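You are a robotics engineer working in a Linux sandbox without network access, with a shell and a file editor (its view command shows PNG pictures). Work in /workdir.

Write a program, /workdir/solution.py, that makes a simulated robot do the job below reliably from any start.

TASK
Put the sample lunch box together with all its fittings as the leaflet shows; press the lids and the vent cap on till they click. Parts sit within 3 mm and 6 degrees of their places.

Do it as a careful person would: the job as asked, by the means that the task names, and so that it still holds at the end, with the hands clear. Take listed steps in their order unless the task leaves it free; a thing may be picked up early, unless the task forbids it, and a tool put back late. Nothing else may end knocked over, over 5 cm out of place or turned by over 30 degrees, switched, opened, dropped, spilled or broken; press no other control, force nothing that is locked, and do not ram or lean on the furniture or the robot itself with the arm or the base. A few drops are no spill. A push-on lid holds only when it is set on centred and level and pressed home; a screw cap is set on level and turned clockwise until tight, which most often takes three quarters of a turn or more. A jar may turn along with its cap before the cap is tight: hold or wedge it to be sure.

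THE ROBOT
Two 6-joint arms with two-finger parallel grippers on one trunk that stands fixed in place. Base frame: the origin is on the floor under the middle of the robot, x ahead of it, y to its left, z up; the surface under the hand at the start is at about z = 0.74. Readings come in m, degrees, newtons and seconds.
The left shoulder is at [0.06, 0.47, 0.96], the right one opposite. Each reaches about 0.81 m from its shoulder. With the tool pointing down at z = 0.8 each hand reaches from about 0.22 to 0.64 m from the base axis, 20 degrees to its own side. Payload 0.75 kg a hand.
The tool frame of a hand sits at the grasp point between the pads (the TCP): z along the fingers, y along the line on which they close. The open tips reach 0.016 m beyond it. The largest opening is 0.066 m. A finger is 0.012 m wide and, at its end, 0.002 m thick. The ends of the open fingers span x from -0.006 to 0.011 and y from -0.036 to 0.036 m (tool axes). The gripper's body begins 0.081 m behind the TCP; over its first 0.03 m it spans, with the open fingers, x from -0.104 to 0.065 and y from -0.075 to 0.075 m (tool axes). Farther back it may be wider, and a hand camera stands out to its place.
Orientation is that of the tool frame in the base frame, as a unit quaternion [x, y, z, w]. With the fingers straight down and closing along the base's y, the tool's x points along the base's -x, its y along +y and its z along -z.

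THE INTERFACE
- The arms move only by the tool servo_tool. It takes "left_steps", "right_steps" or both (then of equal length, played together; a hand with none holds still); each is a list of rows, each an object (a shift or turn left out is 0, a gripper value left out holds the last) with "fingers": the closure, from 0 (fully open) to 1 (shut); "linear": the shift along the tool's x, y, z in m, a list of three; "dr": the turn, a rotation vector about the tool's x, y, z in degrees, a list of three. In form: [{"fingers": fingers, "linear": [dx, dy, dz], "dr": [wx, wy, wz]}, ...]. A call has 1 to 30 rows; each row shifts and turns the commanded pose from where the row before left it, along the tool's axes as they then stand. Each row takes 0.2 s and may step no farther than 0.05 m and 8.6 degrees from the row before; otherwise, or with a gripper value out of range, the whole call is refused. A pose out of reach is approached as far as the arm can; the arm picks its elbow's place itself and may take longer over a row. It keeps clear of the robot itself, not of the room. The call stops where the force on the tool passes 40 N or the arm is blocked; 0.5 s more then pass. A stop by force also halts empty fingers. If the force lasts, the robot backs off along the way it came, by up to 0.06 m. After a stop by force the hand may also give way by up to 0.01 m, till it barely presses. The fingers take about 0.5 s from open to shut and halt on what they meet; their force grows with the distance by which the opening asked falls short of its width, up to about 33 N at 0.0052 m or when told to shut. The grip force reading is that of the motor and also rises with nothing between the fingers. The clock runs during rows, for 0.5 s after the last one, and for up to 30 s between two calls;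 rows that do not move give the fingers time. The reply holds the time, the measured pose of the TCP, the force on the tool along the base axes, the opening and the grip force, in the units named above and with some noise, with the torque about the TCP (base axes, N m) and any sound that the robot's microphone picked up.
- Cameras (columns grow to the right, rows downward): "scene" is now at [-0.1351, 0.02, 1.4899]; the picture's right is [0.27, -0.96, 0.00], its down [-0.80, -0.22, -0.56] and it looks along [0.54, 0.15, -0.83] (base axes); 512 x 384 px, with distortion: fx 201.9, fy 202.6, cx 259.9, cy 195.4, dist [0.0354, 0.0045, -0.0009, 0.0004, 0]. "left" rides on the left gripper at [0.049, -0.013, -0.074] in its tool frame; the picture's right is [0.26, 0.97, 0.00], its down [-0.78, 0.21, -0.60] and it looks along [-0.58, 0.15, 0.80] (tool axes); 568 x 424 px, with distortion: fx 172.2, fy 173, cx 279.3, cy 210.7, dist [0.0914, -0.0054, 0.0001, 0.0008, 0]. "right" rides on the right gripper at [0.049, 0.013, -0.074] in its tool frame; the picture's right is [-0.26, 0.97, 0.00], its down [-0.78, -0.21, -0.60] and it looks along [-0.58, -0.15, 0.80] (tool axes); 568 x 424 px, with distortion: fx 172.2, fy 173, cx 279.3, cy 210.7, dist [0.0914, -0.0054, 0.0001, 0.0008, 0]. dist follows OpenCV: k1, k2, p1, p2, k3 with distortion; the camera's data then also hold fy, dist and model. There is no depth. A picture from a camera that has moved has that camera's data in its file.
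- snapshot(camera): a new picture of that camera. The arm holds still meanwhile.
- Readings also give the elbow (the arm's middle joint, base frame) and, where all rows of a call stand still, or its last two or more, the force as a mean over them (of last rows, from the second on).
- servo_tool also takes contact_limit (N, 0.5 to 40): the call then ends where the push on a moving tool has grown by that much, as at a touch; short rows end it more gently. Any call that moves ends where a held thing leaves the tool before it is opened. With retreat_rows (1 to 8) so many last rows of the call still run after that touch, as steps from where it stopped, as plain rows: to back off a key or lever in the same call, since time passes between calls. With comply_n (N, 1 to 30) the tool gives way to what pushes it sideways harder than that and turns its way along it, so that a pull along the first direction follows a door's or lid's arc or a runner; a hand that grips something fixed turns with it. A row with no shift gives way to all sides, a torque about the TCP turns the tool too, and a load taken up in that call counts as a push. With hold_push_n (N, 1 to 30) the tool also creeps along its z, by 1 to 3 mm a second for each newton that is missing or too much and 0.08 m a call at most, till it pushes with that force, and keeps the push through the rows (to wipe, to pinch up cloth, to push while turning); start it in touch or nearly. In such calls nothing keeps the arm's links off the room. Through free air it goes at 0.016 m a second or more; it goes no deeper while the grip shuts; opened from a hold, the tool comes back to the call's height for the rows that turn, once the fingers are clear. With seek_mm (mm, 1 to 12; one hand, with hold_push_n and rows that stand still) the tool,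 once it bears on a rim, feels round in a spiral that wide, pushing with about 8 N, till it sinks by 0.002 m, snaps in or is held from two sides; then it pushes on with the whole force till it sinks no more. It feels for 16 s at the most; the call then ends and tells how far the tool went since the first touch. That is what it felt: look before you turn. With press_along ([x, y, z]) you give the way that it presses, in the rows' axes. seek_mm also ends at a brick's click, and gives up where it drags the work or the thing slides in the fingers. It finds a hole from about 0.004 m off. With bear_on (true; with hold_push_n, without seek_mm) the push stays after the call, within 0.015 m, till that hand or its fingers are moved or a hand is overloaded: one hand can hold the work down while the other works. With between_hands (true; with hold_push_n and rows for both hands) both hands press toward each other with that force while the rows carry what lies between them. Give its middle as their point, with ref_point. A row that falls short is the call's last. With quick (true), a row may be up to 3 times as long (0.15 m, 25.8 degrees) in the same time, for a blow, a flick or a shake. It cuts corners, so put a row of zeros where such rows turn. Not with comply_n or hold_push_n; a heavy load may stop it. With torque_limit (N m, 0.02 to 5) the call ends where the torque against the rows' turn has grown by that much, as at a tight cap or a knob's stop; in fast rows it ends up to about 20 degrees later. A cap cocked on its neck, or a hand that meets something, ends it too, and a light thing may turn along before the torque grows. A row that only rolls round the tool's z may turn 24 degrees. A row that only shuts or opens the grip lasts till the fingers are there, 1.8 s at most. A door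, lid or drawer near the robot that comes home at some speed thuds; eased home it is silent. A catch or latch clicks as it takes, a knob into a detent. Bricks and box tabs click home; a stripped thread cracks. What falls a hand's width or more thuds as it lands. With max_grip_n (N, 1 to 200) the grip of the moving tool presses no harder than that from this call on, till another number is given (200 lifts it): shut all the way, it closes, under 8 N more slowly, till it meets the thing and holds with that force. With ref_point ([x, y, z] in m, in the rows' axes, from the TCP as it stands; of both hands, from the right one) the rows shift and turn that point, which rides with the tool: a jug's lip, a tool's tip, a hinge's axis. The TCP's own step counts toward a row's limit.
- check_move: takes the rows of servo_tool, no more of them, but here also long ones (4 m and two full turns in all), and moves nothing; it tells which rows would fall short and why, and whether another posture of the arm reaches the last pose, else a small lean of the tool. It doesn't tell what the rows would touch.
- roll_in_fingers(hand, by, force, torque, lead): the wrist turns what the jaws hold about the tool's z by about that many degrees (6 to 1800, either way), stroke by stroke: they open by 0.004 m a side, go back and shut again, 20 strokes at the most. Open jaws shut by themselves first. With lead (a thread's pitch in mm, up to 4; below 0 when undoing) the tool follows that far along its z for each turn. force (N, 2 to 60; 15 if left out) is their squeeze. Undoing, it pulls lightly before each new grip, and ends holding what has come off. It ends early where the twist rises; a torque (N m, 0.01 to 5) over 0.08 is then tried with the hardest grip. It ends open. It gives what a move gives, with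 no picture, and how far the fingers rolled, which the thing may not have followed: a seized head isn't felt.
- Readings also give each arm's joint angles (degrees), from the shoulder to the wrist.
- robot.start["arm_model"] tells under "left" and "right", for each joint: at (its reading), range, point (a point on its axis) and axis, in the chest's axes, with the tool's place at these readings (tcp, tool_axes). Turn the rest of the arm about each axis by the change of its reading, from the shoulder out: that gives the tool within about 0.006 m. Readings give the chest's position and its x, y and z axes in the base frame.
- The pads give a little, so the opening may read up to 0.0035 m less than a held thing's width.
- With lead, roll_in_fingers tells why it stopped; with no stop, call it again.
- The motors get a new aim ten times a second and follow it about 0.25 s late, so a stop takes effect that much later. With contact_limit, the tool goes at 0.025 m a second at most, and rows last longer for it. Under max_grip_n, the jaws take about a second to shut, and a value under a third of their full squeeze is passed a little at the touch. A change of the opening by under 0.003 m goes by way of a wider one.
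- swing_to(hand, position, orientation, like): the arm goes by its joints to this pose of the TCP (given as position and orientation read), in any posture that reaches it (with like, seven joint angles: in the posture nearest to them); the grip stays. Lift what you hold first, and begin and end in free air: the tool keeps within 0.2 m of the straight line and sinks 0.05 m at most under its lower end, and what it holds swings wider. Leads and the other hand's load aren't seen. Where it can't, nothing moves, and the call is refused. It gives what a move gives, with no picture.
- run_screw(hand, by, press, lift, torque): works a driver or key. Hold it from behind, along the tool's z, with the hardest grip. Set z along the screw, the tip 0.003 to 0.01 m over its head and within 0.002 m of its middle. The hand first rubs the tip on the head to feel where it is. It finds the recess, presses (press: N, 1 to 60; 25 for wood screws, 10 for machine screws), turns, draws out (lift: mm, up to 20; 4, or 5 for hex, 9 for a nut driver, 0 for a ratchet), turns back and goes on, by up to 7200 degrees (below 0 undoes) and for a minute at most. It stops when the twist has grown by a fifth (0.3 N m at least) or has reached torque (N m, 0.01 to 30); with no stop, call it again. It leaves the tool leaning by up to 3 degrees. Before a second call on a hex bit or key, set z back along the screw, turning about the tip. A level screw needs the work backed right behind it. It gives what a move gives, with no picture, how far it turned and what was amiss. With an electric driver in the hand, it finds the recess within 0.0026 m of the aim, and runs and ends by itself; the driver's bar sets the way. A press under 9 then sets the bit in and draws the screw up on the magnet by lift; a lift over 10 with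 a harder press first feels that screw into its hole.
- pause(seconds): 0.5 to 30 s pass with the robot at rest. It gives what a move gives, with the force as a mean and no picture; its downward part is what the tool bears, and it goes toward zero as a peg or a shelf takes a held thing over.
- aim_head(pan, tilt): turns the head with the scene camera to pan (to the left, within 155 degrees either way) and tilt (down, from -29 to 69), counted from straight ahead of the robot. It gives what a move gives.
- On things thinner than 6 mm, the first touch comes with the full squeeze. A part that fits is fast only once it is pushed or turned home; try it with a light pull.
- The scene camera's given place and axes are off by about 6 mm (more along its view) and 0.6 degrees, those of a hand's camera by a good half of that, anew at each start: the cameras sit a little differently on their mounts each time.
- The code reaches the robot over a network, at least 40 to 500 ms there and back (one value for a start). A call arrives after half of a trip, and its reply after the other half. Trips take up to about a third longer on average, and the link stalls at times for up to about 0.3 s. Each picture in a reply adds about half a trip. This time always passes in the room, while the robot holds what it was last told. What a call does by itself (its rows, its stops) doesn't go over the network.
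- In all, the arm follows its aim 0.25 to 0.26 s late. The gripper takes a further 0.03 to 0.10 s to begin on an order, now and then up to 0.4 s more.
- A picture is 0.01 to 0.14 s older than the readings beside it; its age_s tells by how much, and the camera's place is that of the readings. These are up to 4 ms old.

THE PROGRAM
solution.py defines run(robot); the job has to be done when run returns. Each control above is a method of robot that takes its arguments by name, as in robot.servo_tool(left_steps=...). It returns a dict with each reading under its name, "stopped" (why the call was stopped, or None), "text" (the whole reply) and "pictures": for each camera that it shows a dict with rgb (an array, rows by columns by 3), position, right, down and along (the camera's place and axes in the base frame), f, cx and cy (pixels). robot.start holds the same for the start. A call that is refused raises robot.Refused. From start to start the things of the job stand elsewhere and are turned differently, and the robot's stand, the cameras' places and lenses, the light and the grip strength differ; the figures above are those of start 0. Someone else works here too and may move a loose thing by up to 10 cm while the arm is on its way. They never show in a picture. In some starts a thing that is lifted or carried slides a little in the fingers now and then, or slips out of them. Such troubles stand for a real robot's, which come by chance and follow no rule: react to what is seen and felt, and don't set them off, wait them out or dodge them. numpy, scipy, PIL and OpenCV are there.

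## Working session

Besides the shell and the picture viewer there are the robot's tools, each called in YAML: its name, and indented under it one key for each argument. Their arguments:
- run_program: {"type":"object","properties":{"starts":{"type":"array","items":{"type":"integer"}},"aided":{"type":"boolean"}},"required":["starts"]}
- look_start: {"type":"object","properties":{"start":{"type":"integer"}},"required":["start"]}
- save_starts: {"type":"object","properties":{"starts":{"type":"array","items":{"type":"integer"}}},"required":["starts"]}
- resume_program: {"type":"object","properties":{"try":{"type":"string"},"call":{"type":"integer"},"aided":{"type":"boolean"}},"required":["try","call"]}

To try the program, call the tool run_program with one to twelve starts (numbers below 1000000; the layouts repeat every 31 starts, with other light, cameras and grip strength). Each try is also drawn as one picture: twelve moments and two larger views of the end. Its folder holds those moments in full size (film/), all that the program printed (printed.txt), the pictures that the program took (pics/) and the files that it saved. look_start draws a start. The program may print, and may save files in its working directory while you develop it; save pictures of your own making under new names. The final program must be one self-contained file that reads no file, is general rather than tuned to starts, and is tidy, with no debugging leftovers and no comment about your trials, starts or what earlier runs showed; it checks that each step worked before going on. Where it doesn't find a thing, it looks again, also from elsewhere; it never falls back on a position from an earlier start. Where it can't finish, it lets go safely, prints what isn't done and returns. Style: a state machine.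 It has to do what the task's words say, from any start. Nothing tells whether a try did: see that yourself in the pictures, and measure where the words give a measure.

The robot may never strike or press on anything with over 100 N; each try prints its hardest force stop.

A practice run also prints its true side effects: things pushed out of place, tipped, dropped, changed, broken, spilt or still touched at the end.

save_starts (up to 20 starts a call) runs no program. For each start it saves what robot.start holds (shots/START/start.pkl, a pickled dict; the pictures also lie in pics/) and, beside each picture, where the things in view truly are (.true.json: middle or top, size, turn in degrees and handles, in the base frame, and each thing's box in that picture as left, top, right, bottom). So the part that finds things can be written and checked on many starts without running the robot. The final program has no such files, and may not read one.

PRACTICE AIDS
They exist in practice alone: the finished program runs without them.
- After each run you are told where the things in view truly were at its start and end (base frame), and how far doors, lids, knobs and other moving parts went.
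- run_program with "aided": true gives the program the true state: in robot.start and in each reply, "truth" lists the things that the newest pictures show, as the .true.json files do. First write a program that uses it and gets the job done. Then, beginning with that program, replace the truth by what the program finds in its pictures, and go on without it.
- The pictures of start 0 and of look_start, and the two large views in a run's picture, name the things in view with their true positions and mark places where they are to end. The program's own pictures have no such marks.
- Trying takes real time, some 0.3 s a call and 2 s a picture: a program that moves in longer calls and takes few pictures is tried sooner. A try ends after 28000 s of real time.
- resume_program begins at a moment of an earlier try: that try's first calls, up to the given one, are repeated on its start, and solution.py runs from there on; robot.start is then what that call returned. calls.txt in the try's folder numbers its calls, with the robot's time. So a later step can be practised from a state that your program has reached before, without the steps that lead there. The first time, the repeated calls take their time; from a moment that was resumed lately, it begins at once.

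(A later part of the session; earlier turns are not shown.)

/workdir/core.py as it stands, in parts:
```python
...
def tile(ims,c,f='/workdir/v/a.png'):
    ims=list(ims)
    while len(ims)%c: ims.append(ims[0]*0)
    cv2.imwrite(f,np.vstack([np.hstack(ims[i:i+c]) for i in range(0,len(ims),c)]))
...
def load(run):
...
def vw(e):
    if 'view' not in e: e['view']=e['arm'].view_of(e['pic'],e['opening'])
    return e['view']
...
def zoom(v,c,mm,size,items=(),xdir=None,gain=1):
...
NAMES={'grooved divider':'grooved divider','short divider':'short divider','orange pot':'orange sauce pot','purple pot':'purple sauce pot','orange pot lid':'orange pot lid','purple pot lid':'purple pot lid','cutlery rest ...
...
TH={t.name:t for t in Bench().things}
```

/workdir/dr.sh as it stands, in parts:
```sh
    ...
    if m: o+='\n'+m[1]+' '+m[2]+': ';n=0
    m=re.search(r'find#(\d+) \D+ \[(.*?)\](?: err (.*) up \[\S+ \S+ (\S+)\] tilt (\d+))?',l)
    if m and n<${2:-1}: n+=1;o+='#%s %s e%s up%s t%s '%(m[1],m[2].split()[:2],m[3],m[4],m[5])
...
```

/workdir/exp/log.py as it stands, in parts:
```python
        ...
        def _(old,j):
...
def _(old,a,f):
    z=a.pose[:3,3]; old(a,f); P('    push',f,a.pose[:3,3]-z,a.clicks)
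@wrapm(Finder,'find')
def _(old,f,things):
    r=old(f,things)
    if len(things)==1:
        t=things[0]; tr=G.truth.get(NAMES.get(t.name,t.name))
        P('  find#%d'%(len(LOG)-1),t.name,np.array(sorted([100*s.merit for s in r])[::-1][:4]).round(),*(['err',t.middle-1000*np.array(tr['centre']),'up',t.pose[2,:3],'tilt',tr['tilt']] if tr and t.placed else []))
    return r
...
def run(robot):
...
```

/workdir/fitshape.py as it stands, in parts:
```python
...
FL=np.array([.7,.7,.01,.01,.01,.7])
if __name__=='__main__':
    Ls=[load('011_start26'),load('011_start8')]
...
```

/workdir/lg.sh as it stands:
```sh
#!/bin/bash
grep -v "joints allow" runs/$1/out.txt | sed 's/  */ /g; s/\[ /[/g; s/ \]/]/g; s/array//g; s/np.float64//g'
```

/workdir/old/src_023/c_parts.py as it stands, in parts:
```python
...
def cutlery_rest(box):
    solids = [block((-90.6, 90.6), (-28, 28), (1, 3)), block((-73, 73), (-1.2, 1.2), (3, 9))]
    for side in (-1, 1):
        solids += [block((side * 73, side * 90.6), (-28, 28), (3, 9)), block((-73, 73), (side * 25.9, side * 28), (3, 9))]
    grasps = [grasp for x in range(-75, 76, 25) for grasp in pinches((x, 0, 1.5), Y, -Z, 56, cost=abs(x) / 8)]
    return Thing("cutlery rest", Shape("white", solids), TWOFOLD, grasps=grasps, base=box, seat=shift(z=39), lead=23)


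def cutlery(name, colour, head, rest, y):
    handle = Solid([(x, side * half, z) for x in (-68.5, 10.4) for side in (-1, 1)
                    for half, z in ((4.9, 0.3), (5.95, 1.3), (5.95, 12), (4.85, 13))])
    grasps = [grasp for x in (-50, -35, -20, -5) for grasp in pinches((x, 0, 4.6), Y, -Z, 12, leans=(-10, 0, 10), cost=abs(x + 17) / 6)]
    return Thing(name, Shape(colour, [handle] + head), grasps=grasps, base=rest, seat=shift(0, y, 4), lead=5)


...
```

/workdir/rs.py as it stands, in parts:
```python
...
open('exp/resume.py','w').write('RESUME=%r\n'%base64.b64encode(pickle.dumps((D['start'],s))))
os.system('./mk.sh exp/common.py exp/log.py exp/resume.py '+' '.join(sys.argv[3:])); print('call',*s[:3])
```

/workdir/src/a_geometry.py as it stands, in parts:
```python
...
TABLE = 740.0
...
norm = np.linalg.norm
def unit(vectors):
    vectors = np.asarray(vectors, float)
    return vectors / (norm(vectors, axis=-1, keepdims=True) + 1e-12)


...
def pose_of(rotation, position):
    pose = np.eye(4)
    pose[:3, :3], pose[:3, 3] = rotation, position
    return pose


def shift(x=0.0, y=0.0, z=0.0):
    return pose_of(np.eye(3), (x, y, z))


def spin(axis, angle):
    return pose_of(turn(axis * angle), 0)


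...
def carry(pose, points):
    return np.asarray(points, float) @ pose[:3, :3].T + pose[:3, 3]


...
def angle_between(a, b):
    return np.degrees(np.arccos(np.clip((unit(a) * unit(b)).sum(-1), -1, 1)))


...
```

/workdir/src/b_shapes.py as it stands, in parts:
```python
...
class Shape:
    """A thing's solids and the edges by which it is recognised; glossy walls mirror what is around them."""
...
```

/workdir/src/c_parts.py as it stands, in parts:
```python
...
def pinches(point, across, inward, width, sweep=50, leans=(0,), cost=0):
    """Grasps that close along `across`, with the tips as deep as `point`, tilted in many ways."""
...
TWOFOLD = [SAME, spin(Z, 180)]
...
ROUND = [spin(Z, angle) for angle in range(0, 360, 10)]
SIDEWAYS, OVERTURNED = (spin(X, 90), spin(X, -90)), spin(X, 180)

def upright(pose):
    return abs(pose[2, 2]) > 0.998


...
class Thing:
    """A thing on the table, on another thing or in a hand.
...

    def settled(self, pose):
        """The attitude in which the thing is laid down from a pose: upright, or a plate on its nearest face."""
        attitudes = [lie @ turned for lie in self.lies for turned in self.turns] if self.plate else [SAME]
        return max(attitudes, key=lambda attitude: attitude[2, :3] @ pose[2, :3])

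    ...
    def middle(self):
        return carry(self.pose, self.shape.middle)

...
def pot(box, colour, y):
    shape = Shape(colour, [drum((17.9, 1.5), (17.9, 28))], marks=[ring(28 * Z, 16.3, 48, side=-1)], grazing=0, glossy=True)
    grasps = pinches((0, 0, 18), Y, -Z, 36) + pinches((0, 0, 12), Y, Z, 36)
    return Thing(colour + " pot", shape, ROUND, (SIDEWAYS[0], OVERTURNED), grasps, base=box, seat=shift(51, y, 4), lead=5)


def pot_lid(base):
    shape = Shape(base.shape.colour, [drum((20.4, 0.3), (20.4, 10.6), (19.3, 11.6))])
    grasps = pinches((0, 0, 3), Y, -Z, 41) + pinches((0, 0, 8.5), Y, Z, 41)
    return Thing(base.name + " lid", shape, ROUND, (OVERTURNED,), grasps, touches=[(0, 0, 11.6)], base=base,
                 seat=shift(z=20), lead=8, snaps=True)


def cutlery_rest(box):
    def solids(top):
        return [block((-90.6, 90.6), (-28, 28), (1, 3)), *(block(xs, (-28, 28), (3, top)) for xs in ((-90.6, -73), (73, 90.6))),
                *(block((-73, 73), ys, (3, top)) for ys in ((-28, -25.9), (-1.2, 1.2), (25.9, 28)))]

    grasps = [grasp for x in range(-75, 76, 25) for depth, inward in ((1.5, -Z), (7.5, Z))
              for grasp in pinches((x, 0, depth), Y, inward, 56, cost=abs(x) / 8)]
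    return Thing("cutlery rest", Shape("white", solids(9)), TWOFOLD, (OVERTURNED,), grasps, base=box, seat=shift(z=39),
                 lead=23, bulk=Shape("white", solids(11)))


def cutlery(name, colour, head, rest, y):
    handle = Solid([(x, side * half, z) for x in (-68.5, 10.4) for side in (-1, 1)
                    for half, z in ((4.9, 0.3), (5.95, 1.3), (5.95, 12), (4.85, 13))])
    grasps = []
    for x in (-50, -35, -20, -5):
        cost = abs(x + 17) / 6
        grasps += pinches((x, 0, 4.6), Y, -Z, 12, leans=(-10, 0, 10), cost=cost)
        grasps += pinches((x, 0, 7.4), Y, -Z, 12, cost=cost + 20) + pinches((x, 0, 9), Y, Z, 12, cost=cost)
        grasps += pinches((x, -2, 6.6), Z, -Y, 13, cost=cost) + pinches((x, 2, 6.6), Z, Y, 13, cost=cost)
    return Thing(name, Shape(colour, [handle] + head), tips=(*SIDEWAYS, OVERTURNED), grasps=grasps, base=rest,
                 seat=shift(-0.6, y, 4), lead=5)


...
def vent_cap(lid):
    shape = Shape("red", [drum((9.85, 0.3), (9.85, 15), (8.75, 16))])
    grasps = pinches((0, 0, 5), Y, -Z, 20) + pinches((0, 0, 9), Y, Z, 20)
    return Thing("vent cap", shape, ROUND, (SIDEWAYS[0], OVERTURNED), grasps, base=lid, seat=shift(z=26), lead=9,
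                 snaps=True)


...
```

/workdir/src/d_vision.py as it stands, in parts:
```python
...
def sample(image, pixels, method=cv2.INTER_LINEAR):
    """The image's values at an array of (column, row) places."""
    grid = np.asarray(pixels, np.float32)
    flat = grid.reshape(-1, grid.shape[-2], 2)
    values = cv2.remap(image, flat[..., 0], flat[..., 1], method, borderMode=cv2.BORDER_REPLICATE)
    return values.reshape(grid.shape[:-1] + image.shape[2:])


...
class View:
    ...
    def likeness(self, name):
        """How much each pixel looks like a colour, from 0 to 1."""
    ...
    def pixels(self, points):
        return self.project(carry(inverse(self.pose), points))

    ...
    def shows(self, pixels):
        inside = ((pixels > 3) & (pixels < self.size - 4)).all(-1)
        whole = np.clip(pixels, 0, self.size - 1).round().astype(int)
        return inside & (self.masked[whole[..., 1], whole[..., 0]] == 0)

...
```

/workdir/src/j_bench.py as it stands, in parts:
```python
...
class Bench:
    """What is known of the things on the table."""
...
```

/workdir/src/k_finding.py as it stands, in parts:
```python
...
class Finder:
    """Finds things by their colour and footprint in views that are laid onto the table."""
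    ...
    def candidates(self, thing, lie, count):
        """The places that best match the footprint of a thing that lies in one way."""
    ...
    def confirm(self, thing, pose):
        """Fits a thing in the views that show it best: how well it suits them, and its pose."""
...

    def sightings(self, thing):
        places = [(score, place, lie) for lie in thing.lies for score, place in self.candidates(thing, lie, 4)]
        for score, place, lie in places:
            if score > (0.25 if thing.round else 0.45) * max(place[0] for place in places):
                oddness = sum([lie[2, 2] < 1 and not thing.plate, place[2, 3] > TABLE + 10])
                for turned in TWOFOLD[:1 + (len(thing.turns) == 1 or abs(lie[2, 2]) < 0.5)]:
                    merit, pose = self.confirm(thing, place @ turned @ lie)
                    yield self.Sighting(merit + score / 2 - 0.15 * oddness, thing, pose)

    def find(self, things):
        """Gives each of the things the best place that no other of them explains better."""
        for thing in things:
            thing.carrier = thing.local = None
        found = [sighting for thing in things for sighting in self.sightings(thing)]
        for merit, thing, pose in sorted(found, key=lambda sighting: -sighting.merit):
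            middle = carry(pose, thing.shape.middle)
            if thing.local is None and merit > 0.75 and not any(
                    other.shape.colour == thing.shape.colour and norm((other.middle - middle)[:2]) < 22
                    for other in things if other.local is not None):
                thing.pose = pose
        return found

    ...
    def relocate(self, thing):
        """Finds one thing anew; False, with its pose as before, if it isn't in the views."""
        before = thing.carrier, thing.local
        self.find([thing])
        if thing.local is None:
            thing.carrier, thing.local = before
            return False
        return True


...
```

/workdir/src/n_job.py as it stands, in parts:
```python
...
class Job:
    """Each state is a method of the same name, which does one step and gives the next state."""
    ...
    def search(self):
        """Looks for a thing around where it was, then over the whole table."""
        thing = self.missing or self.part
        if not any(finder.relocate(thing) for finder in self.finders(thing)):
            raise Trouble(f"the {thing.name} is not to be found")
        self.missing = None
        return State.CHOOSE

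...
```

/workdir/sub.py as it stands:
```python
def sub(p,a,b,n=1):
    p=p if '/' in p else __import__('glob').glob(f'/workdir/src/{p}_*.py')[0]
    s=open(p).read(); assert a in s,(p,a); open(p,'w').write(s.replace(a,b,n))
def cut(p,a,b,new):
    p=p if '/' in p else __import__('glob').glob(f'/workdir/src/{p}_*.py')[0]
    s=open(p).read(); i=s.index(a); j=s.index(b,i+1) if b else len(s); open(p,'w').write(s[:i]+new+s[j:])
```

```bash
cd /workdir && cat > ft.sh <<'EOF'
#!/bin/bash
# ft.sh run from to
/workdir/lg.sh $1 | awk -v a=$2 -v b=$3 '$1>=a && $1<=b' | grep -v "CHOOSE\|APPROACH\|PLAN\|SEARCH" | cut -c1-140
EOF
chmod +x ft.sh; ./ft.sh 024_start27 1849 1900; ./ft.sh 024_start30 2626 2670;  ./ft.sh 024_start30 2078 2200 | grep -v "line dz"
```

```text
1849 TEXT DROP vent cap natural 22.20 0
1851 grip 32.00 -> 32.40 0.00
1851 RECOVER !! dropped
1853 grip 30.00 -> 29.40 0.10
1866 find#262 vent cap [161. 157. 137. 120.] err [4.9 3.2 0.9] up [-0. 1. -0.] tilt 90
1866 RECOVER !! the vent cap is out of reach
1886 find#264 vent cap [142. 127. 115. 114.] err [5. 3.1 -0.7] up [-0. 0. 1.] tilt 90
1886 route DIRECT right 4.52 open 30 at [0. 0. 11.2] tilt 29.98
1892 fit#265 vent cap 0.32 54 d [1.2 -1.7 0. 0. -0. -0.1] err [6.2 1.4 -1.8] tilt 90
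1892 RECOVER !! the vent cap is not where it was
2626 TEXT DROP vent cap side 90.00 50
2627 grip 32.00 -> 31.80 0.10
2627 RECOVER !! dropped
2629 grip 30.00 -> 29.70 0.00
2631 line dz 50 miss [0.6 -0.9 -1.2] w 29.7
2648 find#338 vent cap [146. 144. 140. 122.] err [0.5 -0.5 -0.1] up [0. 1. 0.] tilt 90
2648 RECOVER !! the vent cap is out of reach
2660 find#340 vent cap [133. 122. 119. 115.] err [1. -0.7 -1.3] up [0. -0. 1.] tilt 90
2660 route DIRECT right 7.43 open 27 at [0. 0. 10.8] tilt 20.00
2665 fit#341 vent cap 0.47 30 d [-0.7 0.1 0. 0. 0. -0.1] err [0.2 -0.6 -1.8] tilt 90
2665 PICK
2667 line dz -49 miss [-1.7 -1.6 -2.8] w 49.7
2667 fit#342 vent cap 0.42 31 d [0.6 -1.2 0. -0. -0. -0.] err [0.9 -1.8 -1.8] tilt 90
2669 grip 27.00 -> 26.90 0.00
2078 TEXT DROP fork natural 27.92 0
2079 grip 24.00 -> 23.80 0.00
2079 RECOVER !! dropped
2081 grip 22.00 -> 22.00 0.00
2097 find#273 fork [136. 115. 112. 111.] err [1.6 -2.5 0.5] up [0. -1. 0.] tilt 90
2097 route HAND_OVER right 116.48 open 23 at [-5. -3.2 6.6] tilt 8.25
2121 fit#274 fork 0.79 133 d [-0.4 0.7 -0.1 0.8 0.1 -0.] err [1.3 -1.7 0.4] tilt 90
2121 PICK
2123 fit#275 fork 0.69 136 d [0.6 0.2 -1.8 -1.8 -0.3 -0.] err [1.8 -1.5 -1.4] tilt 90
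2125 grip 23.00 -> 22.70 0.00
2129 grip 0.00 -> 11.90 33.30
2131 fit#276 fork tight 0.68 89 d [0.4 0.1 0.3 0.3 -0.6 -0.2] err [1.6 -1.5 -1.7] tilt 89
2131 fit#276 fork loose 0.68 90 d [0.6 0.2 0.5 0.3 -0.8 -0.2] err [1.8 -1.5 -1.5] tilt 89
2131 HAND_OVER
2137 fit#277 fork tight 0.61 88 d [-0.5 0.6 0.7 0.2 0.2 -0.1] err [4.5 -1.9 -0.7] tilt 47
2137 fit#277 fork loose 0.69 84 d [-1.2 0.8 1.2 0.8 0.1 0.7] err [3.8 -1.7 -0.1] tilt 47
2143 fit#278 fork 0.72 137 d [-1.6 0.3 4.5 0.3 -0.2 -0.2] err [2.9 -2.6 2.9] tilt 47
2146 fit#279 fork 0.66 132 d [0.3 -0. 0.5 0.1 -0.1 -0.] err [3.2 -2.6 2.4] tilt 47
2147 grip 30.00 -> 29.70 0.00
2151 grip 0.00 -> 11.50 32.90
2152 grip 29.00 -> 28.70 0.00
2160 fit#280 fork tight 0.75 100 d [-0.1 -0.1 1.1 -0.9 -0. -0.2] err [2.7 -2.8 2.8] tilt 47
2160 fit#280 fork loose 0.77 98 d [0.4 0.1 1.6 -0.7 0.1 -0.4] err [3.2 -2.6 3.3] tilt 47
2160 BRING
2164 fit#281 fork tight 0.80 120 d [-0.6 -0.3 0.2 -0.3 0.1 -0.7] err [3. -3.2 2.3] tilt 0
2164 fit#281 fork loose 0.84 120 d [-0.7 -0.8 -0.9 -0.9 -0. -0.7] err [2.9 -3.7 1.3] tilt 0
2164 fit#281 box 0.86 242 d [-0.5 1.8 -0.6 0.2 -0.1 0.] err [2.1 -3.1 0.9] tilt 0
2167 LOWER
2168 fit#282 fork tight 0.78 102 d [-0.6 -0.6 -0.1 -0.2 0.3 -0.6] err [2.4 -2.7 1.2] tilt 0
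2168 fit#282 fork loose 0.82 103 d [-0.7 -0.7 -0.8 -1.1 0.2 -0.6] err [2.3 -2.8 0.5] tilt 0
2168 fit#282 box 0.81 204 d [0.6 -0.6 -0.2 0.1 -0. 0.1] err [2.7 -3.7 0.7] tilt 0
2172 LOWER
2173 fit#283 fork tight 0.78 96 d [-0.4 -0.3 -0.4 0.2 0.1 -0.4] err [2.8 -2.9 2.4] tilt 0
2173 fit#283 fork loose 0.82 97 d [-0.5 -0.8 -1.3 -0.1 0. -0.4] err [2.7 -3.3 1.5] tilt 0
2173 fit#283 box 0.82 201 d [-0.2 -0.6 0. 0.1 -0. -0.1] err [2.4 -3.3 0.8] tilt 0
2177 LOWER
2178 fit#284 fork tight 0.82 102 d [-0.2 0.3 -0.6 0.5 0.1 -0.3] err [2.7 -2.1 2.2] tilt 1
2178 fit#284 fork loose 0.84 100 d [-0.3 -0.7 -1.8 0.7 -0. -0.3] err [2.5 -3.1 1.] tilt 1
2178 fit#284 box 0.87 206 d [-0.5 0.2 0.1 0. -0. 0.2] err [2.9 -3.1 0.9] tilt 0
2182 LOWER
2183 fit#285 fork tight 0.81 97 d [-0.2 0.5 -1. 0.9 0.1 -0.2] err [2.7 -1.9 2.5] tilt 2
2183 fit#285 fork loose 0.82 97 d [-0.3 -0.6 -2.2 1.4 0. -0.2] err [2.6 -3. 1.4] tilt 2
2183 fit#285 box 0.86 200 d [0.1 -0.3 -0.2 0.1 -0. 0.] err [3.1 -3.4 0.7] tilt 0
2187 LOWER
2188 fit#286 fork tight 0.80 101 d [-0.1 -0. -0.6 0.5 0. -0.1] err [2.2 -2.9 2.4] tilt 2
2188 fit#286 fork loose 0.84 101 d [-0.2 -0.7 -1.4 0.7 -0. -0.1] err [2.1 -3.5 1.6] tilt 2
2188 fit#286 box 0.84 206 d [-1.5 0.8 0.3 0.1 0. 0.4] err [2.6 -3.6 1.] tilt 0
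2193 LOWER
2194 fit#287 fork tight 0.82 109 d [-0.1 0.3 -0.3 0.1 0.1 -0.1] err [2.4 -2.4 2.5] tilt 3
2194 fit#287 fork loose 0.85 106 d [-0.2 -0.6 -1.4 0.1 -0.1 -0.1] err [2.2 -3.3 1.4] tilt 3
2194 fit#287 box 0.84 203 d [0.1 0. -0.2 0.1 -0.1 -0.] err [2.7 -3.6 0.9] tilt 0
2198 LOWER
2199 fit#288 fork tight 0.79 106 d [-0.1 0.1 -0.4 0.3 0. -0.1] err [2.7 -2.3 1.8] tilt 2
2199 fit#288 fork loose 0.81 107 d [-0.2 -0.6 -1.3 0.4 -0. -0.2] err [2.6 -3. 0.9] tilt 2
2199 fit#288 box 0.88 199 d [0.2 -0.5 0.1 0.1 -0. 0.] err [2.9 -3.1 0.9] tilt 0
```

```bash
cd /workdir && cat > zd.py <<'EOF'
# zd.py runprefix [names]: zooms of the search views after each drop
from core import *
import re
def drops(prefix):
    for f in sorted(glob.glob(f'runs/{prefix}*/out.txt')):
        r=f.split('/')[1]; name=None
        for l in open(f):
            m=re.search(r'DROP (.*) (natural|box|side|over)',l)
            if m: name=m[1]
            m=re.search(r'find#(\d+)',l)
            if m and name: yield r,name,int(m[1]); name=None
if __name__=='__main__':
    ims=[];C={}
    for r,n,i in drops(sys.argv[1]):
        if r not in C: C={r:load(r)}
        L=C[r]; t=L[i]['truth'][NAMES[n]]
        if t['tilt']==0 and NAMES[n] in L[i]['fresh']: continue
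        for e in L[i-1:i+1]:
            im=zoom(vw(e),1000*np.array(t['centre']),3*TH[n].shape.radius+20,(190,170))
            cv2.putText(im,'%s #%d t%d'%(r[-2:],i,t['tilt']),(3,12),0,.4,(0,255,0)); ims.append(im)
    tile(ims,8)
EOF
python3 zd.py 024
```

```text
(no output)
```

View /workdir/v/a.png

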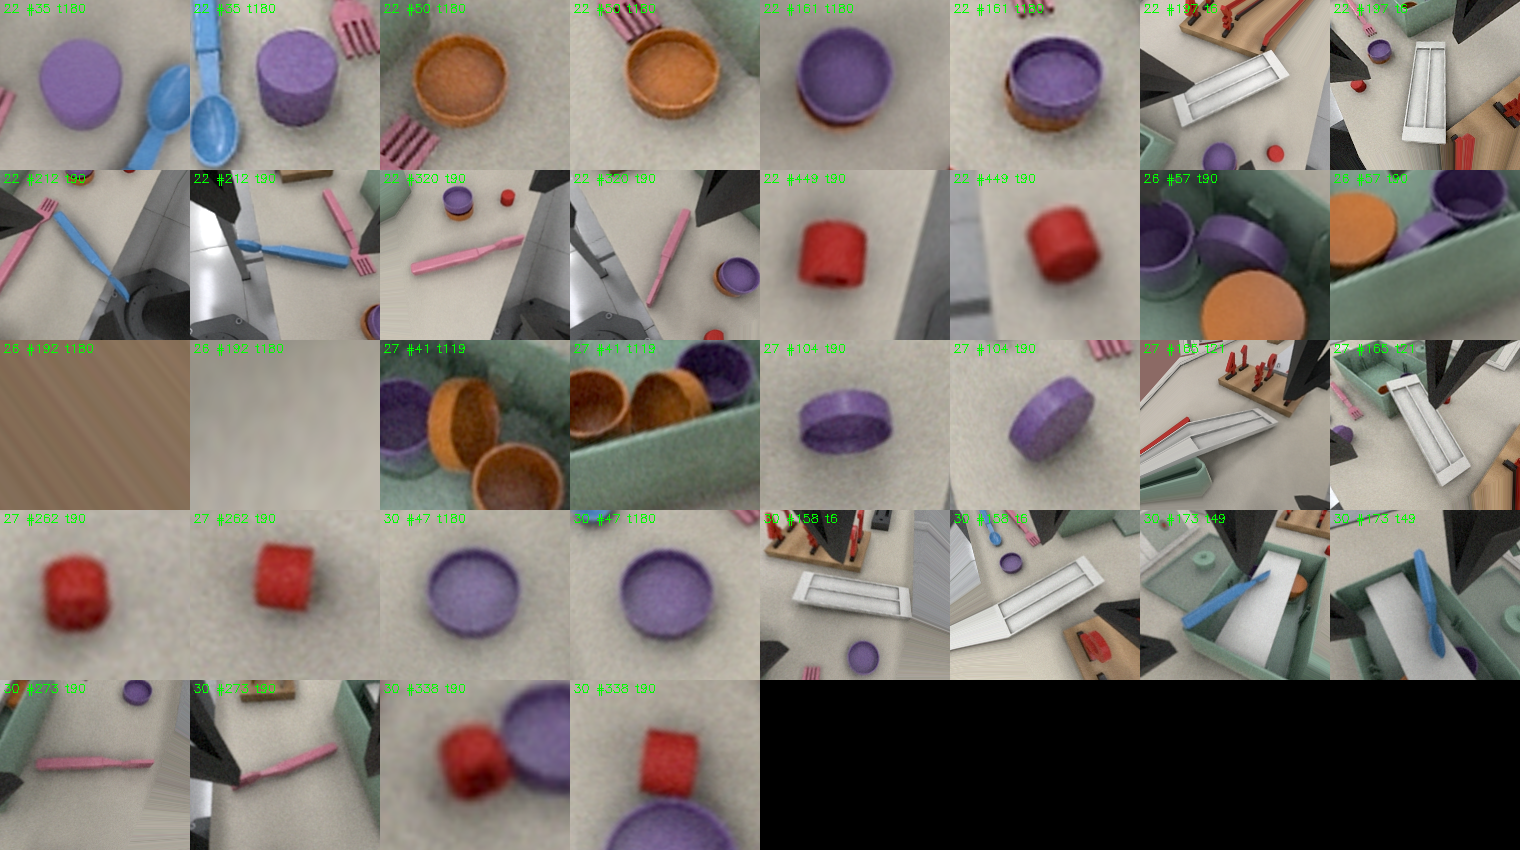

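```bash
cd /workdir && cat > /tmp/e.py <<'EOF'
from sub import *
sub('c','''    grasps = [grasp for x in range(-75, 76, 25) for depth, inward in ((1.5, -Z), (7.5, Z))
              for grasp in pinches((x, 0, depth), Y, inward, 56, cost=abs(x) / 8)]
    return Thing("cutlery rest", Shape("white", solids(9)), TWOFOLD, (OVERTURNED,), grasps, base=box''','''    grasps = [grasp for x in range(-75, 76, 25) for grasp in pinches((x, 0, 1.5), Y, -Z, 56, cost=abs(x) / 8)]
    return Thing("cutlery rest", Shape("white", solids(9)), TWOFOLD, grasps=grasps, base=box''')
sub('c','tips=(*SIDEWAYS, OVERTURNED), grasps=grasps, base=rest,\n                 seat','grasps=grasps, base=rest, seat')
sub('c','ROUND, (SIDEWAYS[0], OVERTURNED), grasps, base=box','ROUND, grasps=grasps, base=box')
sub('c','ROUND, (SIDEWAYS[0], OVERTURNED), grasps, base=lid, seat=shift(z=26), lead=9,\n                 snaps','ROUND, grasps=grasps, base=lid, seat=shift(z=26), lead=9, snaps')
sub('c','ROUND, (OVERTURNED,), grasps,','ROUND, grasps=grasps,')
sub('c','SIDEWAYS, OVERTURNED = (spin(X, 90), spin(X, -90)), spin(X, 180)','SIDEWAYS = spin(X, 90), spin(X, -90)')
sub('c','Y, Z, 36)','Y, Z, 36, 125)');sub('c','Y, Z, 41)','Y, Z, 41, 125)');sub('c','Y, Z, 20)','Y, Z, 20, 125)')
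sub('c','''    def settled(self, pose):''','''    def flipped(self, pose, axis, angle=180):
        """A pose turned about one of the thing's own axes through its middle."""
        return pose @ shift(*self.shape.middle) @ spin(axis, angle) @ shift(*-self.shape.middle)

    def settled(self, pose):''')
cut('k','    def sightings(self, thing):','        for merit, thing, pose in sorted','''    def tumbled(self, thing, middle):
        """The pose near a point, in any attitude, in which a thing best fills the patches of its colour."""
        shape, random = thing.shape, np.random.default_rng(0)
        points = random.permutation(shape.edges)[:70]
        points = points[:, 0] - 0.7 * (points[:, 2] + points[:, 3]) - shape.middle
        turns, places = Rotation.random(300, 0), np.tile(middle, (300, 1))
        for doubt in np.geomspace(12, 0.4, 22):
            parents = random.integers(0, len(places), 2000)
            turns = turns[parents] * Rotation.from_rotvec(random.normal(size=(2000, 3)) * doubt / norm(
                np.cross(points[:, None], np.eye(3)), axis=-1).max(0))
            places = places[parents] + random.normal(size=(2000, 3)) * doubt
            moved = points @ turns.as_matrix().transpose(0, 2, 1) + places[:, None]
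            scores = -0.01 * np.maximum(TABLE - moved[..., 2].min(1), 0)
            for view in self.views:
                blur = doubt * view.focal[0] / norm(view.pose[:3, 3] - middle)
                patches = cv2.GaussianBlur(np.where(view.masked, 0.4, self.patches(view, shape.colour)), (0, 0), blur)
                scores += sample(patches, view.pixels(moved)).mean(1) / len(self.views)
            best = np.argsort(-scores)[:150]
            turns, places = turns[best], places[best]
        return pose_of(turns[0].as_matrix(), places[0]) @ shift(*-shape.middle)

    def sightings(self, thing, fallen):
        """How a thing may be lying; one that may have fallen can also lean on something."""
        places = [(score, place, lie) for lie in thing.lies for score, place in self.candidates(thing, lie, 4)]
        places.sort(key=lambda place: -place[0])
        for rank, (score, place, lie) in enumerate(places):
            if score < (0.25 if thing.round else 0.45) * places[0][0]:
                break
            turns = TWOFOLD[:1 + (len(thing.turns) == 1 or not upright(lie))]
            guesses = [(place @ turned @ lie, place[2, 3] > TABLE + 10) for turned in turns]
            if fallen and rank < 2:
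                pose = self.tumbled(thing, carry(place @ lie, thing.shape.middle))
                guesses += [(variant, True) for variant in thing.lookalikes(pose)]
            for guess, odd in guesses:
                merit, pose = self.confirm(thing, guess)
                yield self.Sighting(merit + score / 2 - 0.15 * odd, thing, pose)

    def find(self, things, fallen=False):
        """Gives each of the things the best place that no other of them explains better."""
        for thing in things:
            thing.carrier = thing.local = None
        found = [sighting for thing in things for sighting in self.sightings(thing, fallen)]
''')
sub('k','self.find([thing])','self.find([thing], thing is not self.bench.landmark)')
sub('c','''    def settled(self, pose):''','''    def lookalikes(self, pose):
        """The poses with much the same outline; only small or slim things turn over as they fall."""
        if self.round:
            return [pose]
        slim = np.ptp(self.shape.corners[:, 1]) < 30 and not self.plate
        poses = [self.flipped(self.flipped(pose, Z, end), X, roll)
                 for end in (0, 180)[:1 + slim] for roll in range(0, 360, 90 if slim else 180)]
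        return poses if slim else [max(poses, key=lambda pose: pose[2, 2])]

    def settled(self, pose):''')
sub('exp/log.py','''def _(old,f,things):
    r=old(f,things)''','''def _(old,f,things,*a):
    r=old(f,things,*a)''')
EOF
PYTHONPATH=. python3 /tmp/e.py; cat > fd.py <<'EOF'
# fd.py run...: offline relocate on the first search after each drop/slip
from core import *
import re,io,zlib,multiprocessing as mp
def job_at(r,t,kind=None):
    D=pickle.load(open(f'runs/{r}/log.pkl','rb')); j=Job(types.SimpleNamespace(start=D['start'])); s=[s for s in D['snaps'] if s[1]<=t and kind in(None,s[2])][-1]
    O=[j.robot,j.bench,j.hands,*j.arms,*j.bench.things,Hold,Route,*Way]
    class U(pickle.Unpickler):
        def persistent_load(s,i): return O[i]
    a,b,c,l,d,tr=U(io.BytesIO(zlib.decompress(s[3]))).load(); j.__dict__.update(a); j.bench.__dict__.update(b)
    for x,y in [*zip(j.arms,c),*zip([a.linkage for a in j.arms],l),*zip(j.bench.things,d)]: x.__dict__.update(y)
    return j,s[1]
def cases(prefix):
    for f in sorted(glob.glob(f'runs/{prefix}*/out.txt')):
        r=f.split('/')[1]; on=True
        for l in open(f):
            on|=bool(re.search(r'DROP |left the tool|DRAG',l))
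            m=re.search(r'find#(\d+) ([a-z ]+) \[',l)
            if m and on: yield r,m[2],int(m[1]); on=False
def one(c):
    r,n,i=c; L=load(r); j,t0=job_at(r,L[i]['t']-.01,L[i]['tag']); E=[e for e in L[:i+1] if e['t']>t0][-8:]; t=next(t for t in j.bench.things if t.name==n); tr=L[i]['truth'][NAMES[n]]
    V=[vw(e) for e in E]; F=Finder(j.bench,V,t.middle,170 if len(E)<8 else np.inf); t1=time.time(); S=F.find([t],True); c=1000*np.array(tr['centre'])
    o='%s #%d %s t%d %s '%(r[1:3]+r[9:],i,n,tr['tilt'],np.array([int(100*s.merit) for s in S][:10]))
    if t.placed:
        o+='tilt %.0f e%s'%(angle_between(t.pose[:3,2],Z),t.middle-c)
        if t.round and 'ripples' in globals(): o+=str(ripples(j.bench,t,V))
    ims=[zoom(v,c,3*t.shape.radius+20,(190,170),[(t.shape,t.pose)] if t.placed else []) for v in V[-2:]]
    cv2.putText(ims[0],'%s #%d'%(r[-2:],i),(3,12),0,.4,(0,255,0))
    return o+' %.0fs'%(time.time()-t1),ims if not t.placed or abs(abs(t.pose[2,2])-abs(np.cos(np.radians(tr['tilt']))))>.1 else []
if __name__=='__main__':
    cv2.setNumThreads(1); I=[]
    with mp.Pool(2) as p:
        for o,ims in p.imap(one,[c for a in sys.argv[1:] for c in cases(a)]): print(re.sub(' +',' ',o)); I+=ims
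    if I: tile(I,8)
EOF
OMP_NUM_THREADS=1 python3 fd.py 024 023_start5 023_start14
```

```text
multiprocessing.pool.RemoteTraceback: 
"""
Traceback (most recent call last):
  File "/workdir/fd.py", line 21, in one
    V=[vw(e) for e in E]; F=Finder(j.bench,V,t.middle,170 if len(E)<8 else np.inf); t1=time.time(); S=F.find([t],True); c=1000*np.array(tr['centre'])
                                             ^^^^^^^^
  File "/workdir/src/c_parts.py", line 151, in middle
    return carry(self.pose, self.shape.middle)
  File "/workdir/src/a_geometry.py", line 61, in carry
    return np.asarray(points, float) @ pose[:3, :3].T + pose[:3, 3]
                                       ~~~~^^^^^^^^
TypeError: 'NoneType' object is not subscriptable
"""

The above exception was the direct cause of the following exception:

Traceback (most recent call last):
  File "/workdir/fd.py", line 32, in <module>
    for o,ims in p.imap(one,[c for a in sys.argv[1:] for c in cases(a)]): print(re.sub(' +',' ',o)); I+=ims
                 ~~~~~~^^^^^^^^^^^^^^^^^^^^^^^^^^^^^^^^^^^^^^^^^^^^^^^^^
TypeError: 'NoneType' object is not subscriptable
```

```bash
cd /workdir && sed -i 's/F=Finder(j.bench,V,t.middle,170/F=Finder(j.bench,V,t.middle if t.placed else Z,170/' fd.py; OMP_NUM_THREADS=1 python3 fd.py 024 023_start5 023_start14
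```

```text
2422 #19 grooved divider t0 [116 110 40 89 75 32 81 81 97 89] tilt 97 e[261.9 64.7 -13.9] 14s
2422 #24 orange pot t0 [136 78 137 70 78 81] tilt 0 e[7.2 1.5 0.4] 3s
2422 #35 purple pot t180 [154 94 132 92 99 109 43 43] tilt 180 e[ 5.8 3.5 -0.6] 3s
2422 #50 orange pot lid t180 [171 125 171 126] tilt 180 e[6.3 2.5 0. ] 3s
2422 #161 purple pot lid t180 [109 107 123 95] tilt 180 e[ 9. 3.2 -11. ] 3s
2422 #197 cutlery rest t6 [148 112 130 107 107 94 102 97] tilt 180 e[ 8.5 3.5 -9.8] 8s
2422 #212 spoon t90 [136 110 123 123 145 118 97 91 100 92] tilt 92 e[4.7 2.9 1. ] 20s
2422 #320 fork t90 [106 134 153 120 109 117 88 88 88 90] tilt 90 e[ 6.1 2.9 -0.4] 20s
2422 #437 box lid t0 [129 112 59 99 59] tilt 0 e[6.3 1.6 1.4] 5s
2422 #449 vent cap t90 [141 136 138 137 147 150] tilt 84 e[5.7 2.2 1.2] 3s
2426 #19 grooved divider t0 [113 107 22 92 97 99 86 81 92 94] tilt 0 e[ 0. -1.2 0.6] 14s
2426 #24 orange pot t0 [140 88 139 91 90 88] tilt 180 e[-1. -1.3 -0.4] 4s
2426 #35 purple pot t0 [162 82 161 84 96 104] tilt 180 e[-0.4 -0.5 -0. ] 4s
2426 #46 orange pot lid t0 [152 135 150 137] tilt 180 e[-1.3 -1.2 0.3] 3s
2426 #57 purple pot lid t90 [46 48 45 58] 2s
2426 #108 purple pot lid t90 [34 42 35 41] 2s
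2426 #151 cutlery rest t0 [161 117 155 115 114 105 104 100] tilt 180 e[-0.3 -1.8 1.1] 6s
2426 #163 spoon t0 [107 153 140 115 134 120 91 90 95 95] tilt 0 e[-2.7 -0.4 1.2] 15s
2426 #174 fork t0 [106 164 97 96 94 92 109 139 111 147] tilt 0 e[-1.4 -0.5 1. ] 18s
2426 #192 vent cap t180 [] 1s
2427 #19 grooved divider t90 [136 138 95 140 136 111 76 74 78 76] tilt 88 e[-0.6 4.7 -5.4] 13s
2427 #24 orange pot t0 [142 91 139 87 80 93] tilt 180 e[ 3.5 0.5 -0.9] 3s
2427 #41 orange pot lid t119 [87 73 98 74 49 60] tilt 180 e[ 9.1 -1.6 -15.3] 2s
2427 #66 orange pot lid t119 [74 77 73 80] tilt 84 e[3.4 3.1 5.2] 2s
2427 #99 orange pot lid t119 [75 81 75 85] tilt 82 e[3.7 2.1 2.7] 3s
2427 #104 purple pot lid t90 [ 67 145 69 144] tilt 91 e[4. 1.2 0. ] 2s
2427 #165 cutlery rest t21 [97 86 80 87 68 58 67 48 39 81] tilt 180 e[ 20.5 -5.8 -33.6] 10s
2427 #186 spoon t0 [168 114 118 159 121 154 98 102 100 102] tilt 0 e[2.5 2.6 0.1] 19s
2427 #213 fork t0 [102 133 103 131 104 128 91 93 91 97] tilt 0 e[1.4 0.4 0.6] 22s
2427 #262 vent cap t90 [135 158 136 157 171 175] tilt 91 e[4.9 3.2 0.9] 3s
2430 #19 grooved divider t0 [108 114 72 71 71 3 101 102 79 83] tilt 81 e[195.2 25.6 -13.8] 14s
2430 #36 orange pot lid t0 [173 158 173 154] tilt 0 e[ 0.2 -3.7 -0.4] 3s
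2430 #47 purple pot lid t180 [175 124 176 123] tilt 0 e[ 1.3 -1. 0.2] 2s
2430 #158 cutlery rest t6 [119 99 96 110 95 114 77 61] tilt 180 e[ 2.6 -5.7 -10.4] 7s
2430 #173 spoon t49 [ 36 27 111 92 93 97 62 72 70 73] tilt 53 e[ 2.3 -3.6 0.6] 21s
2430 #273 fork t90 [ 98 126 143 105 105 111 90 94 85 91] tilt 90 e[ 1.6 -2.5 0.5] 23s
2430 #326 box lid t0 [129 112 60 97] tilt 0 e[ 0.7 -4.9 0.5] 5s
2430 #338 vent cap t90 [136 154 140 154 159 161] tilt 88 e[ 0.5 -0.5 -0.1] 4s
235 #19 grooved divider t90 [128 134 83 126 129 73 96 96 103 97] tilt 88 e[ 0.2 -2. -0.1] 13s
235 #54 orange pot lid t21 [134 128] tilt 0 e[ 0.9 -1.8 -6.7] 1s
2314 #19 grooved divider t90 [145 153 70 142 145 67 93 75 78 80] tilt 90 e[-3.7 2.9 -2.1] 14s
2314 #24 grooved divider t90 [157 159 110 165 161 109 87 87 94 95] tilt 85 e[-5.2 0.2 -3.4] 11s
2314 #30 grooved divider t90 [162 164 119 170 166 118 89 90 100 98] tilt 85 e[-5. -0. -3.5] 10s
2314 #94 box lid t0 [72 28] 3s
2314 #105 box lid t0 [138 121 59 107 62] tilt 0 e[-4.1 -0.4 1.9] 6s
```

```bash
cd /workdir && cat > /tmp/e.py <<'EOF'
from sub import *
cut('k','    def tumbled(self, thing, middle):','    def sightings','''    def tumbled(self, thing, middle):
        """The pose near a point, in any attitude, whose edges best line the patches of a thing's colour."""
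        shape, random = thing.shape, np.random.default_rng(0)
        points, _, first, second = random.permutation(shape.edges)[:60].transpose(1, 0, 2)
        points = np.r_[points - unit(first + second), points + 3 * unit(first + second)] - shape.middle
        weights = np.repeat((1, -0.6), len(points) // 2) / len(self.views)
        levers = norm(np.cross(points[:, None], np.eye(3)), axis=-1).max(0)
        turns, places = Rotation.random(400, 0), np.tile(middle, (400, 1))
        for doubt, count in zip(np.geomspace(8, 0.5, 24), np.geomspace(400, 8, 24).astype(int)):
            parents = np.repeat(np.arange(count), 2000 // count)
            steps = random.normal(size=(2, len(parents), 3)) * doubt * (np.diff(parents, prepend=-1) == 0)[:, None]
            turns, places = turns[parents] * Rotation.from_rotvec(steps[0] / levers), places[parents] + steps[1]
            moved = points @ turns.as_matrix().transpose(0, 2, 1) + places[:, None]
            scores = np.minimum(moved[..., 2].min(1) + 4 - TABLE, 0)
            for view in self.views:
                blur = 0.6 * doubt * view.focal[0] / norm(view.pose[:3, 3] - middle)
                patches = np.where(view.masked, 0.4, self.patches(view, shape.colour))
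                scores += sample(cv2.GaussianBlur(patches, (0, 0), blur), view.pixels(moved)) @ weights
            order = np.argsort(-scores)
            best = order[np.sort(np.unique(parents[order], return_index=True)[1])]
            turns, places = turns[best], places[best]
        return pose_of(turns[0].as_matrix(), places[0]) @ shift(*-shape.middle)

''')
sub('./fd.py',"    return j,s[1]","    for t,u in zip(j.bench.things,Bench().things):\n        if t is not j.bench.lid: t.lies=u.lies\n    return j,s[1]")
sub('./fd.py',"170 if len(E)<8","50 if L[i]['tag']=='inspect' else 170 if len(E)<8")
sub('./fd.py',"for s in S][:10])","for s in S][:10 if n in('spoon','fork') else 4])")
sub('./fd.py',"; on=True\n","; on=False\n")
EOF
PYTHONPATH=. python3 /tmp/e.py; OMP_NUM_THREADS=1 python3 fd.py 024 023_start5 
```

```text
2422 #24 orange pot t0 [137 94] tilt 0 e[7.2 1.5 0.4] 3s
2422 #35 purple pot t180 [132 141] tilt 172 e[ 6.6 2.2 -0. ] 4s
2422 #50 orange pot lid t180 [171 144] tilt 0 e[5.7 3.6 0.6] 2s
2422 #161 purple pot lid t180 [109 155] tilt 2 e[5.7 3. 0.8] 3s
2422 #197 cutlery rest t6 [130 153 94 141] tilt 5 e[ 6.4 2.4 -0.3] 10s
2422 #212 spoon t90 [138 111 121 124 143 122 92 90 92 93] tilt 89 e[5.2 3. 0.4] 18s
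2422 #320 fork t90 [103 132 153 120 109 117 91 88 88 90] tilt 89 e[ 6.2 3. -0.6] 17s
2422 #437 box lid t0 [129 110 59 23] tilt 0 e[6.3 1.6 1.4] 8s
2422 #449 vent cap t90 [138 136] tilt 0 e[ 6.2 2.1 -1.1] 3s
2426 #24 orange pot t0 [139 92] tilt 0 e[-1.4 -1.1 0.9] 3s
2426 #35 purple pot t0 [161 118] tilt 0 e[-0.5 -0.5 1.1] 2s
2426 #46 orange pot lid t0 [150 130] tilt 0 e[-1.3 -1.3 0.9] 3s
2426 #57 purple pot lid t90 [45 53] 2s
2426 #108 purple pot lid t90 [35 52] 3s
2426 #151 cutlery rest t0 [155 120 105 105] tilt 0 e[-0.3 -1.9 1.4] 9s
2426 #163 spoon t0 [109 164 134 116 128 114 90 87 89 94] tilt 0 e[-2.7 -0.4 1.2] 18s
2426 #174 fork t0 [106 164 147 117 132 109 92 93 91 91] tilt 0 e[-1.4 -0.5 1. ] 17s
2426 #192 vent cap t180 [] 0s
2427 #24 orange pot t0 [139 116] tilt 0 e[ 3.4 -0. 0.3] 2s
2427 #41 orange pot lid t119 [ 87 113 60 108] tilt 115 e[2.3 2.1 1.9] 4s
2427 #66 orange pot lid t119 [74 88] tilt 78 e[4.7 3. 3.1] 2s
2427 #99 orange pot lid t119 [75 89] tilt 81 e[4.1 2.3 2.8] 2s
2427 #104 purple pot lid t90 [ 67 145] tilt 91 e[4. 1.2 0.1] 2s
2427 #165 cutlery rest t21 [80 73 68 69] tilt 0 e[ 20.9 -16.2 -33. ] 9s
2427 #186 spoon t0 [174 115 152 119 158 114 99 99 99 92] tilt 0 e[2.5 2.6 0.1] 16s
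2427 #213 fork t0 [100 156 140 112 144 116 93 93 94 87] tilt 0 e[1.4 0.4 0.6] 15s
2427 #262 vent cap t90 [136 115] tilt 0 e[ 5.7 1.8 -1. ] 2s
2430 #36 orange pot lid t0 [173 159] tilt 0 e[ 0.2 -3.7 -0.4] 2s
2430 #47 purple pot lid t180 [176 157] tilt 0 e[ 1.3 -1. 0.2] 3s
2430 #158 cutlery rest t6 [ 96 105 95 105] tilt 56 e[ 8.9 -7.3 13.7] 10s
2430 #173 spoon t49 [ 25 34 117 104 100 108 67 78 70 75] tilt 50 e[ 2.2 -3.4 0.2] 14s
2430 #273 fork t90 [100 115 124 94 102 106 88 93 88 89] tilt 56 e[ 0.5 -3.6 3. ] 16s
2430 #326 box lid t0 [129 114 60 16] tilt 0 e[ 0.7 -4.9 0.5] 6s
2430 #338 vent cap t90 [140 107] tilt 0 e[ 0.9 -1.9 -1.6] 2s
235 #54 orange pot lid t21 [134 160] tilt 21 e[ 1. -3.1 -0.3] 3s
```

```bash
cd /workdir && cat > /tmp/e.py <<'EOF'
from sub import *
sub('c','ROUND, grasps=grasps, base=box','ROUND, SIDEWAYS[:1], grasps, base=box')
sub('c','ROUND, grasps=grasps, base=lid','ROUND, SIDEWAYS[:1], grasps, base=lid')
sub('c','head), grasps=grasps, base=rest, seat','head), tips=SIDEWAYS, grasps=grasps, base=rest,\n                 seat')
sub('k','''        places = [(score, place, lie) for lie in thing.lies for''','''        lies = thing.lies if fallen or thing.plate else thing.lies[:1]
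        places = [(score, place, lie) for lie in lies for''')
sub('k','''                pose = self.tumbled(thing, carry(place @ lie, thing.shape.middle))
''','''                _, pose = self.confirm(thing, self.tumbled(thing, carry(place @ lie, thing.shape.middle)))
''')
open('src/k_finding.py','a').write('''

def end_ripples(thing, pose, views):
    """How uneven the shade is on the upper end of a round thing at this pose, in the views that face it."""
    radius, _, top = thing.shape.corners.max(0)
    grid = np.stack(np.meshgrid(*[np.linspace(-radius, radius, 25)] * 2, top), -1).reshape(-1, 3)
    points = carry(pose, grid[norm(grid[:, :2], axis=1) < radius - 3])
    for view in views:
        pixels = view.pixels(points)
        seen = view.shows(pixels) & (sample(view.likeness(thing.shape.colour), pixels) > 0.3)
        if seen.mean() > 0.4 and unit(view.pose[:3, 3] - points.mean(0)) @ pose[:3, 2] > 0.3:
            yield np.log(sample(cv2.blur(view.rgb, (2, 2)), pixels)[seen].mean(1) + 0.05).std()
''')
sub('./fd.py','def one(c):','''def ripples(b,t,V): return [[int(100*x) for x in end_ripples(t,p,V)] for p in (t.pose,t.flipped(t.pose,X))]
def one(c):''')
sub('./fd.py',"for c in cases(a)]","for c in cases(a) if re.search(os.environ.get('N',''),c[1])]");sub('./fd.py','import re,','import os,re,')
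EOF
PYTHONPATH=. python3 /tmp/e.py; N='pot|cap|rest' OMP_NUM_THREADS=1 python3 fd.py 024 023_start5 
```

```text
2422 #24 orange pot t0 [137 92 78 81] tilt 0 e[7.2 1.5 0.4][[17, 26], []] 7s
2422 #35 purple pot t180 [132 147 99 109] tilt 174 e[ 6.3 2.5 -0.4][[], [1, 2]] 7s
2422 #50 orange pot lid t180 [171 153] tilt 0 e[5.7 3.6 0.6][[13, 25], []] 4s
2422 #161 purple pot lid t180 [109 153] tilt 2 e[5.7 3. 0.8][[14, 28], []] 3s
2422 #197 cutlery rest t6 [130 154 94 142] tilt 5 e[ 6.4 2.5 -0.4] 10s
2422 #449 vent cap t90 [138 140 147 150] tilt 84 e[5.7 2.2 1.2][[], []] 8s
2426 #24 orange pot t0 [139 96 90 88] tilt 0 e[-1.4 -1.1 0.9][[16, 30], []] 8s
2426 #35 purple pot t0 [161 118 96 104] tilt 0 e[-0.5 -0.5 1.1][[25, 28], []] 8s
2426 #46 orange pot lid t0 [150 132] tilt 0 e[-1.3 -1.3 0.9][[4, 4], []] 3s
2426 #57 purple pot lid t90 [45 52] 2s
2426 #108 purple pot lid t90 [35 51] 3s
2426 #151 cutlery rest t0 [155 127 105 104] tilt 0 e[-0.3 -1.9 1.4] 10s
2426 #192 vent cap t180 [] 1s
2427 #24 orange pot t0 [139 129 80 93] tilt 0 e[ 3.4 -0. 0.3][[19, 31], []] 6s
2427 #41 orange pot lid t119 [ 87 114 60 105] tilt 114 e[2.5 2.1 2. ][[], [18, 28]] 5s
2427 #66 orange pot lid t119 [74 88] tilt 78 e[4.6 2.8 3.4][[19], [13]] 3s
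2427 #99 orange pot lid t119 [75 86] tilt 83 e[3.4 2.2 3.2][[], [14]] 3s
2427 #104 purple pot lid t90 [ 67 145] tilt 91 e[4.1 1.2 0. ][[14], [6]] 2s
2427 #165 cutlery rest t21 [80 78 68 74] tilt 0 e[ 20.9 -16.2 -33. ] 9s
2427 #262 vent cap t90 [136 115 171 175] tilt 91 e[4.9 3.2 0.9][[16], []] 5s
2430 #36 orange pot lid t0 [173 159] tilt 0 e[ 0.2 -3.7 -0.4][[3, 3], []] 3s
2430 #47 purple pot lid t180 [176 157] tilt 0 e[ 1.3 -1. 0.2][[20, 22], []] 3s
2430 #158 cutlery rest t6 [ 96 106 95 105] tilt 56 e[ 8.6 -7.1 14. ] 11s
2430 #338 vent cap t90 [140 107 159 161] tilt 88 e[ 0.5 -0.5 -0.1][[28], []] 6s
235 #54 orange pot lid t21 [134 158] tilt 22 e[ 1. -2.8 0.1][[4, 3], []] 3s
```

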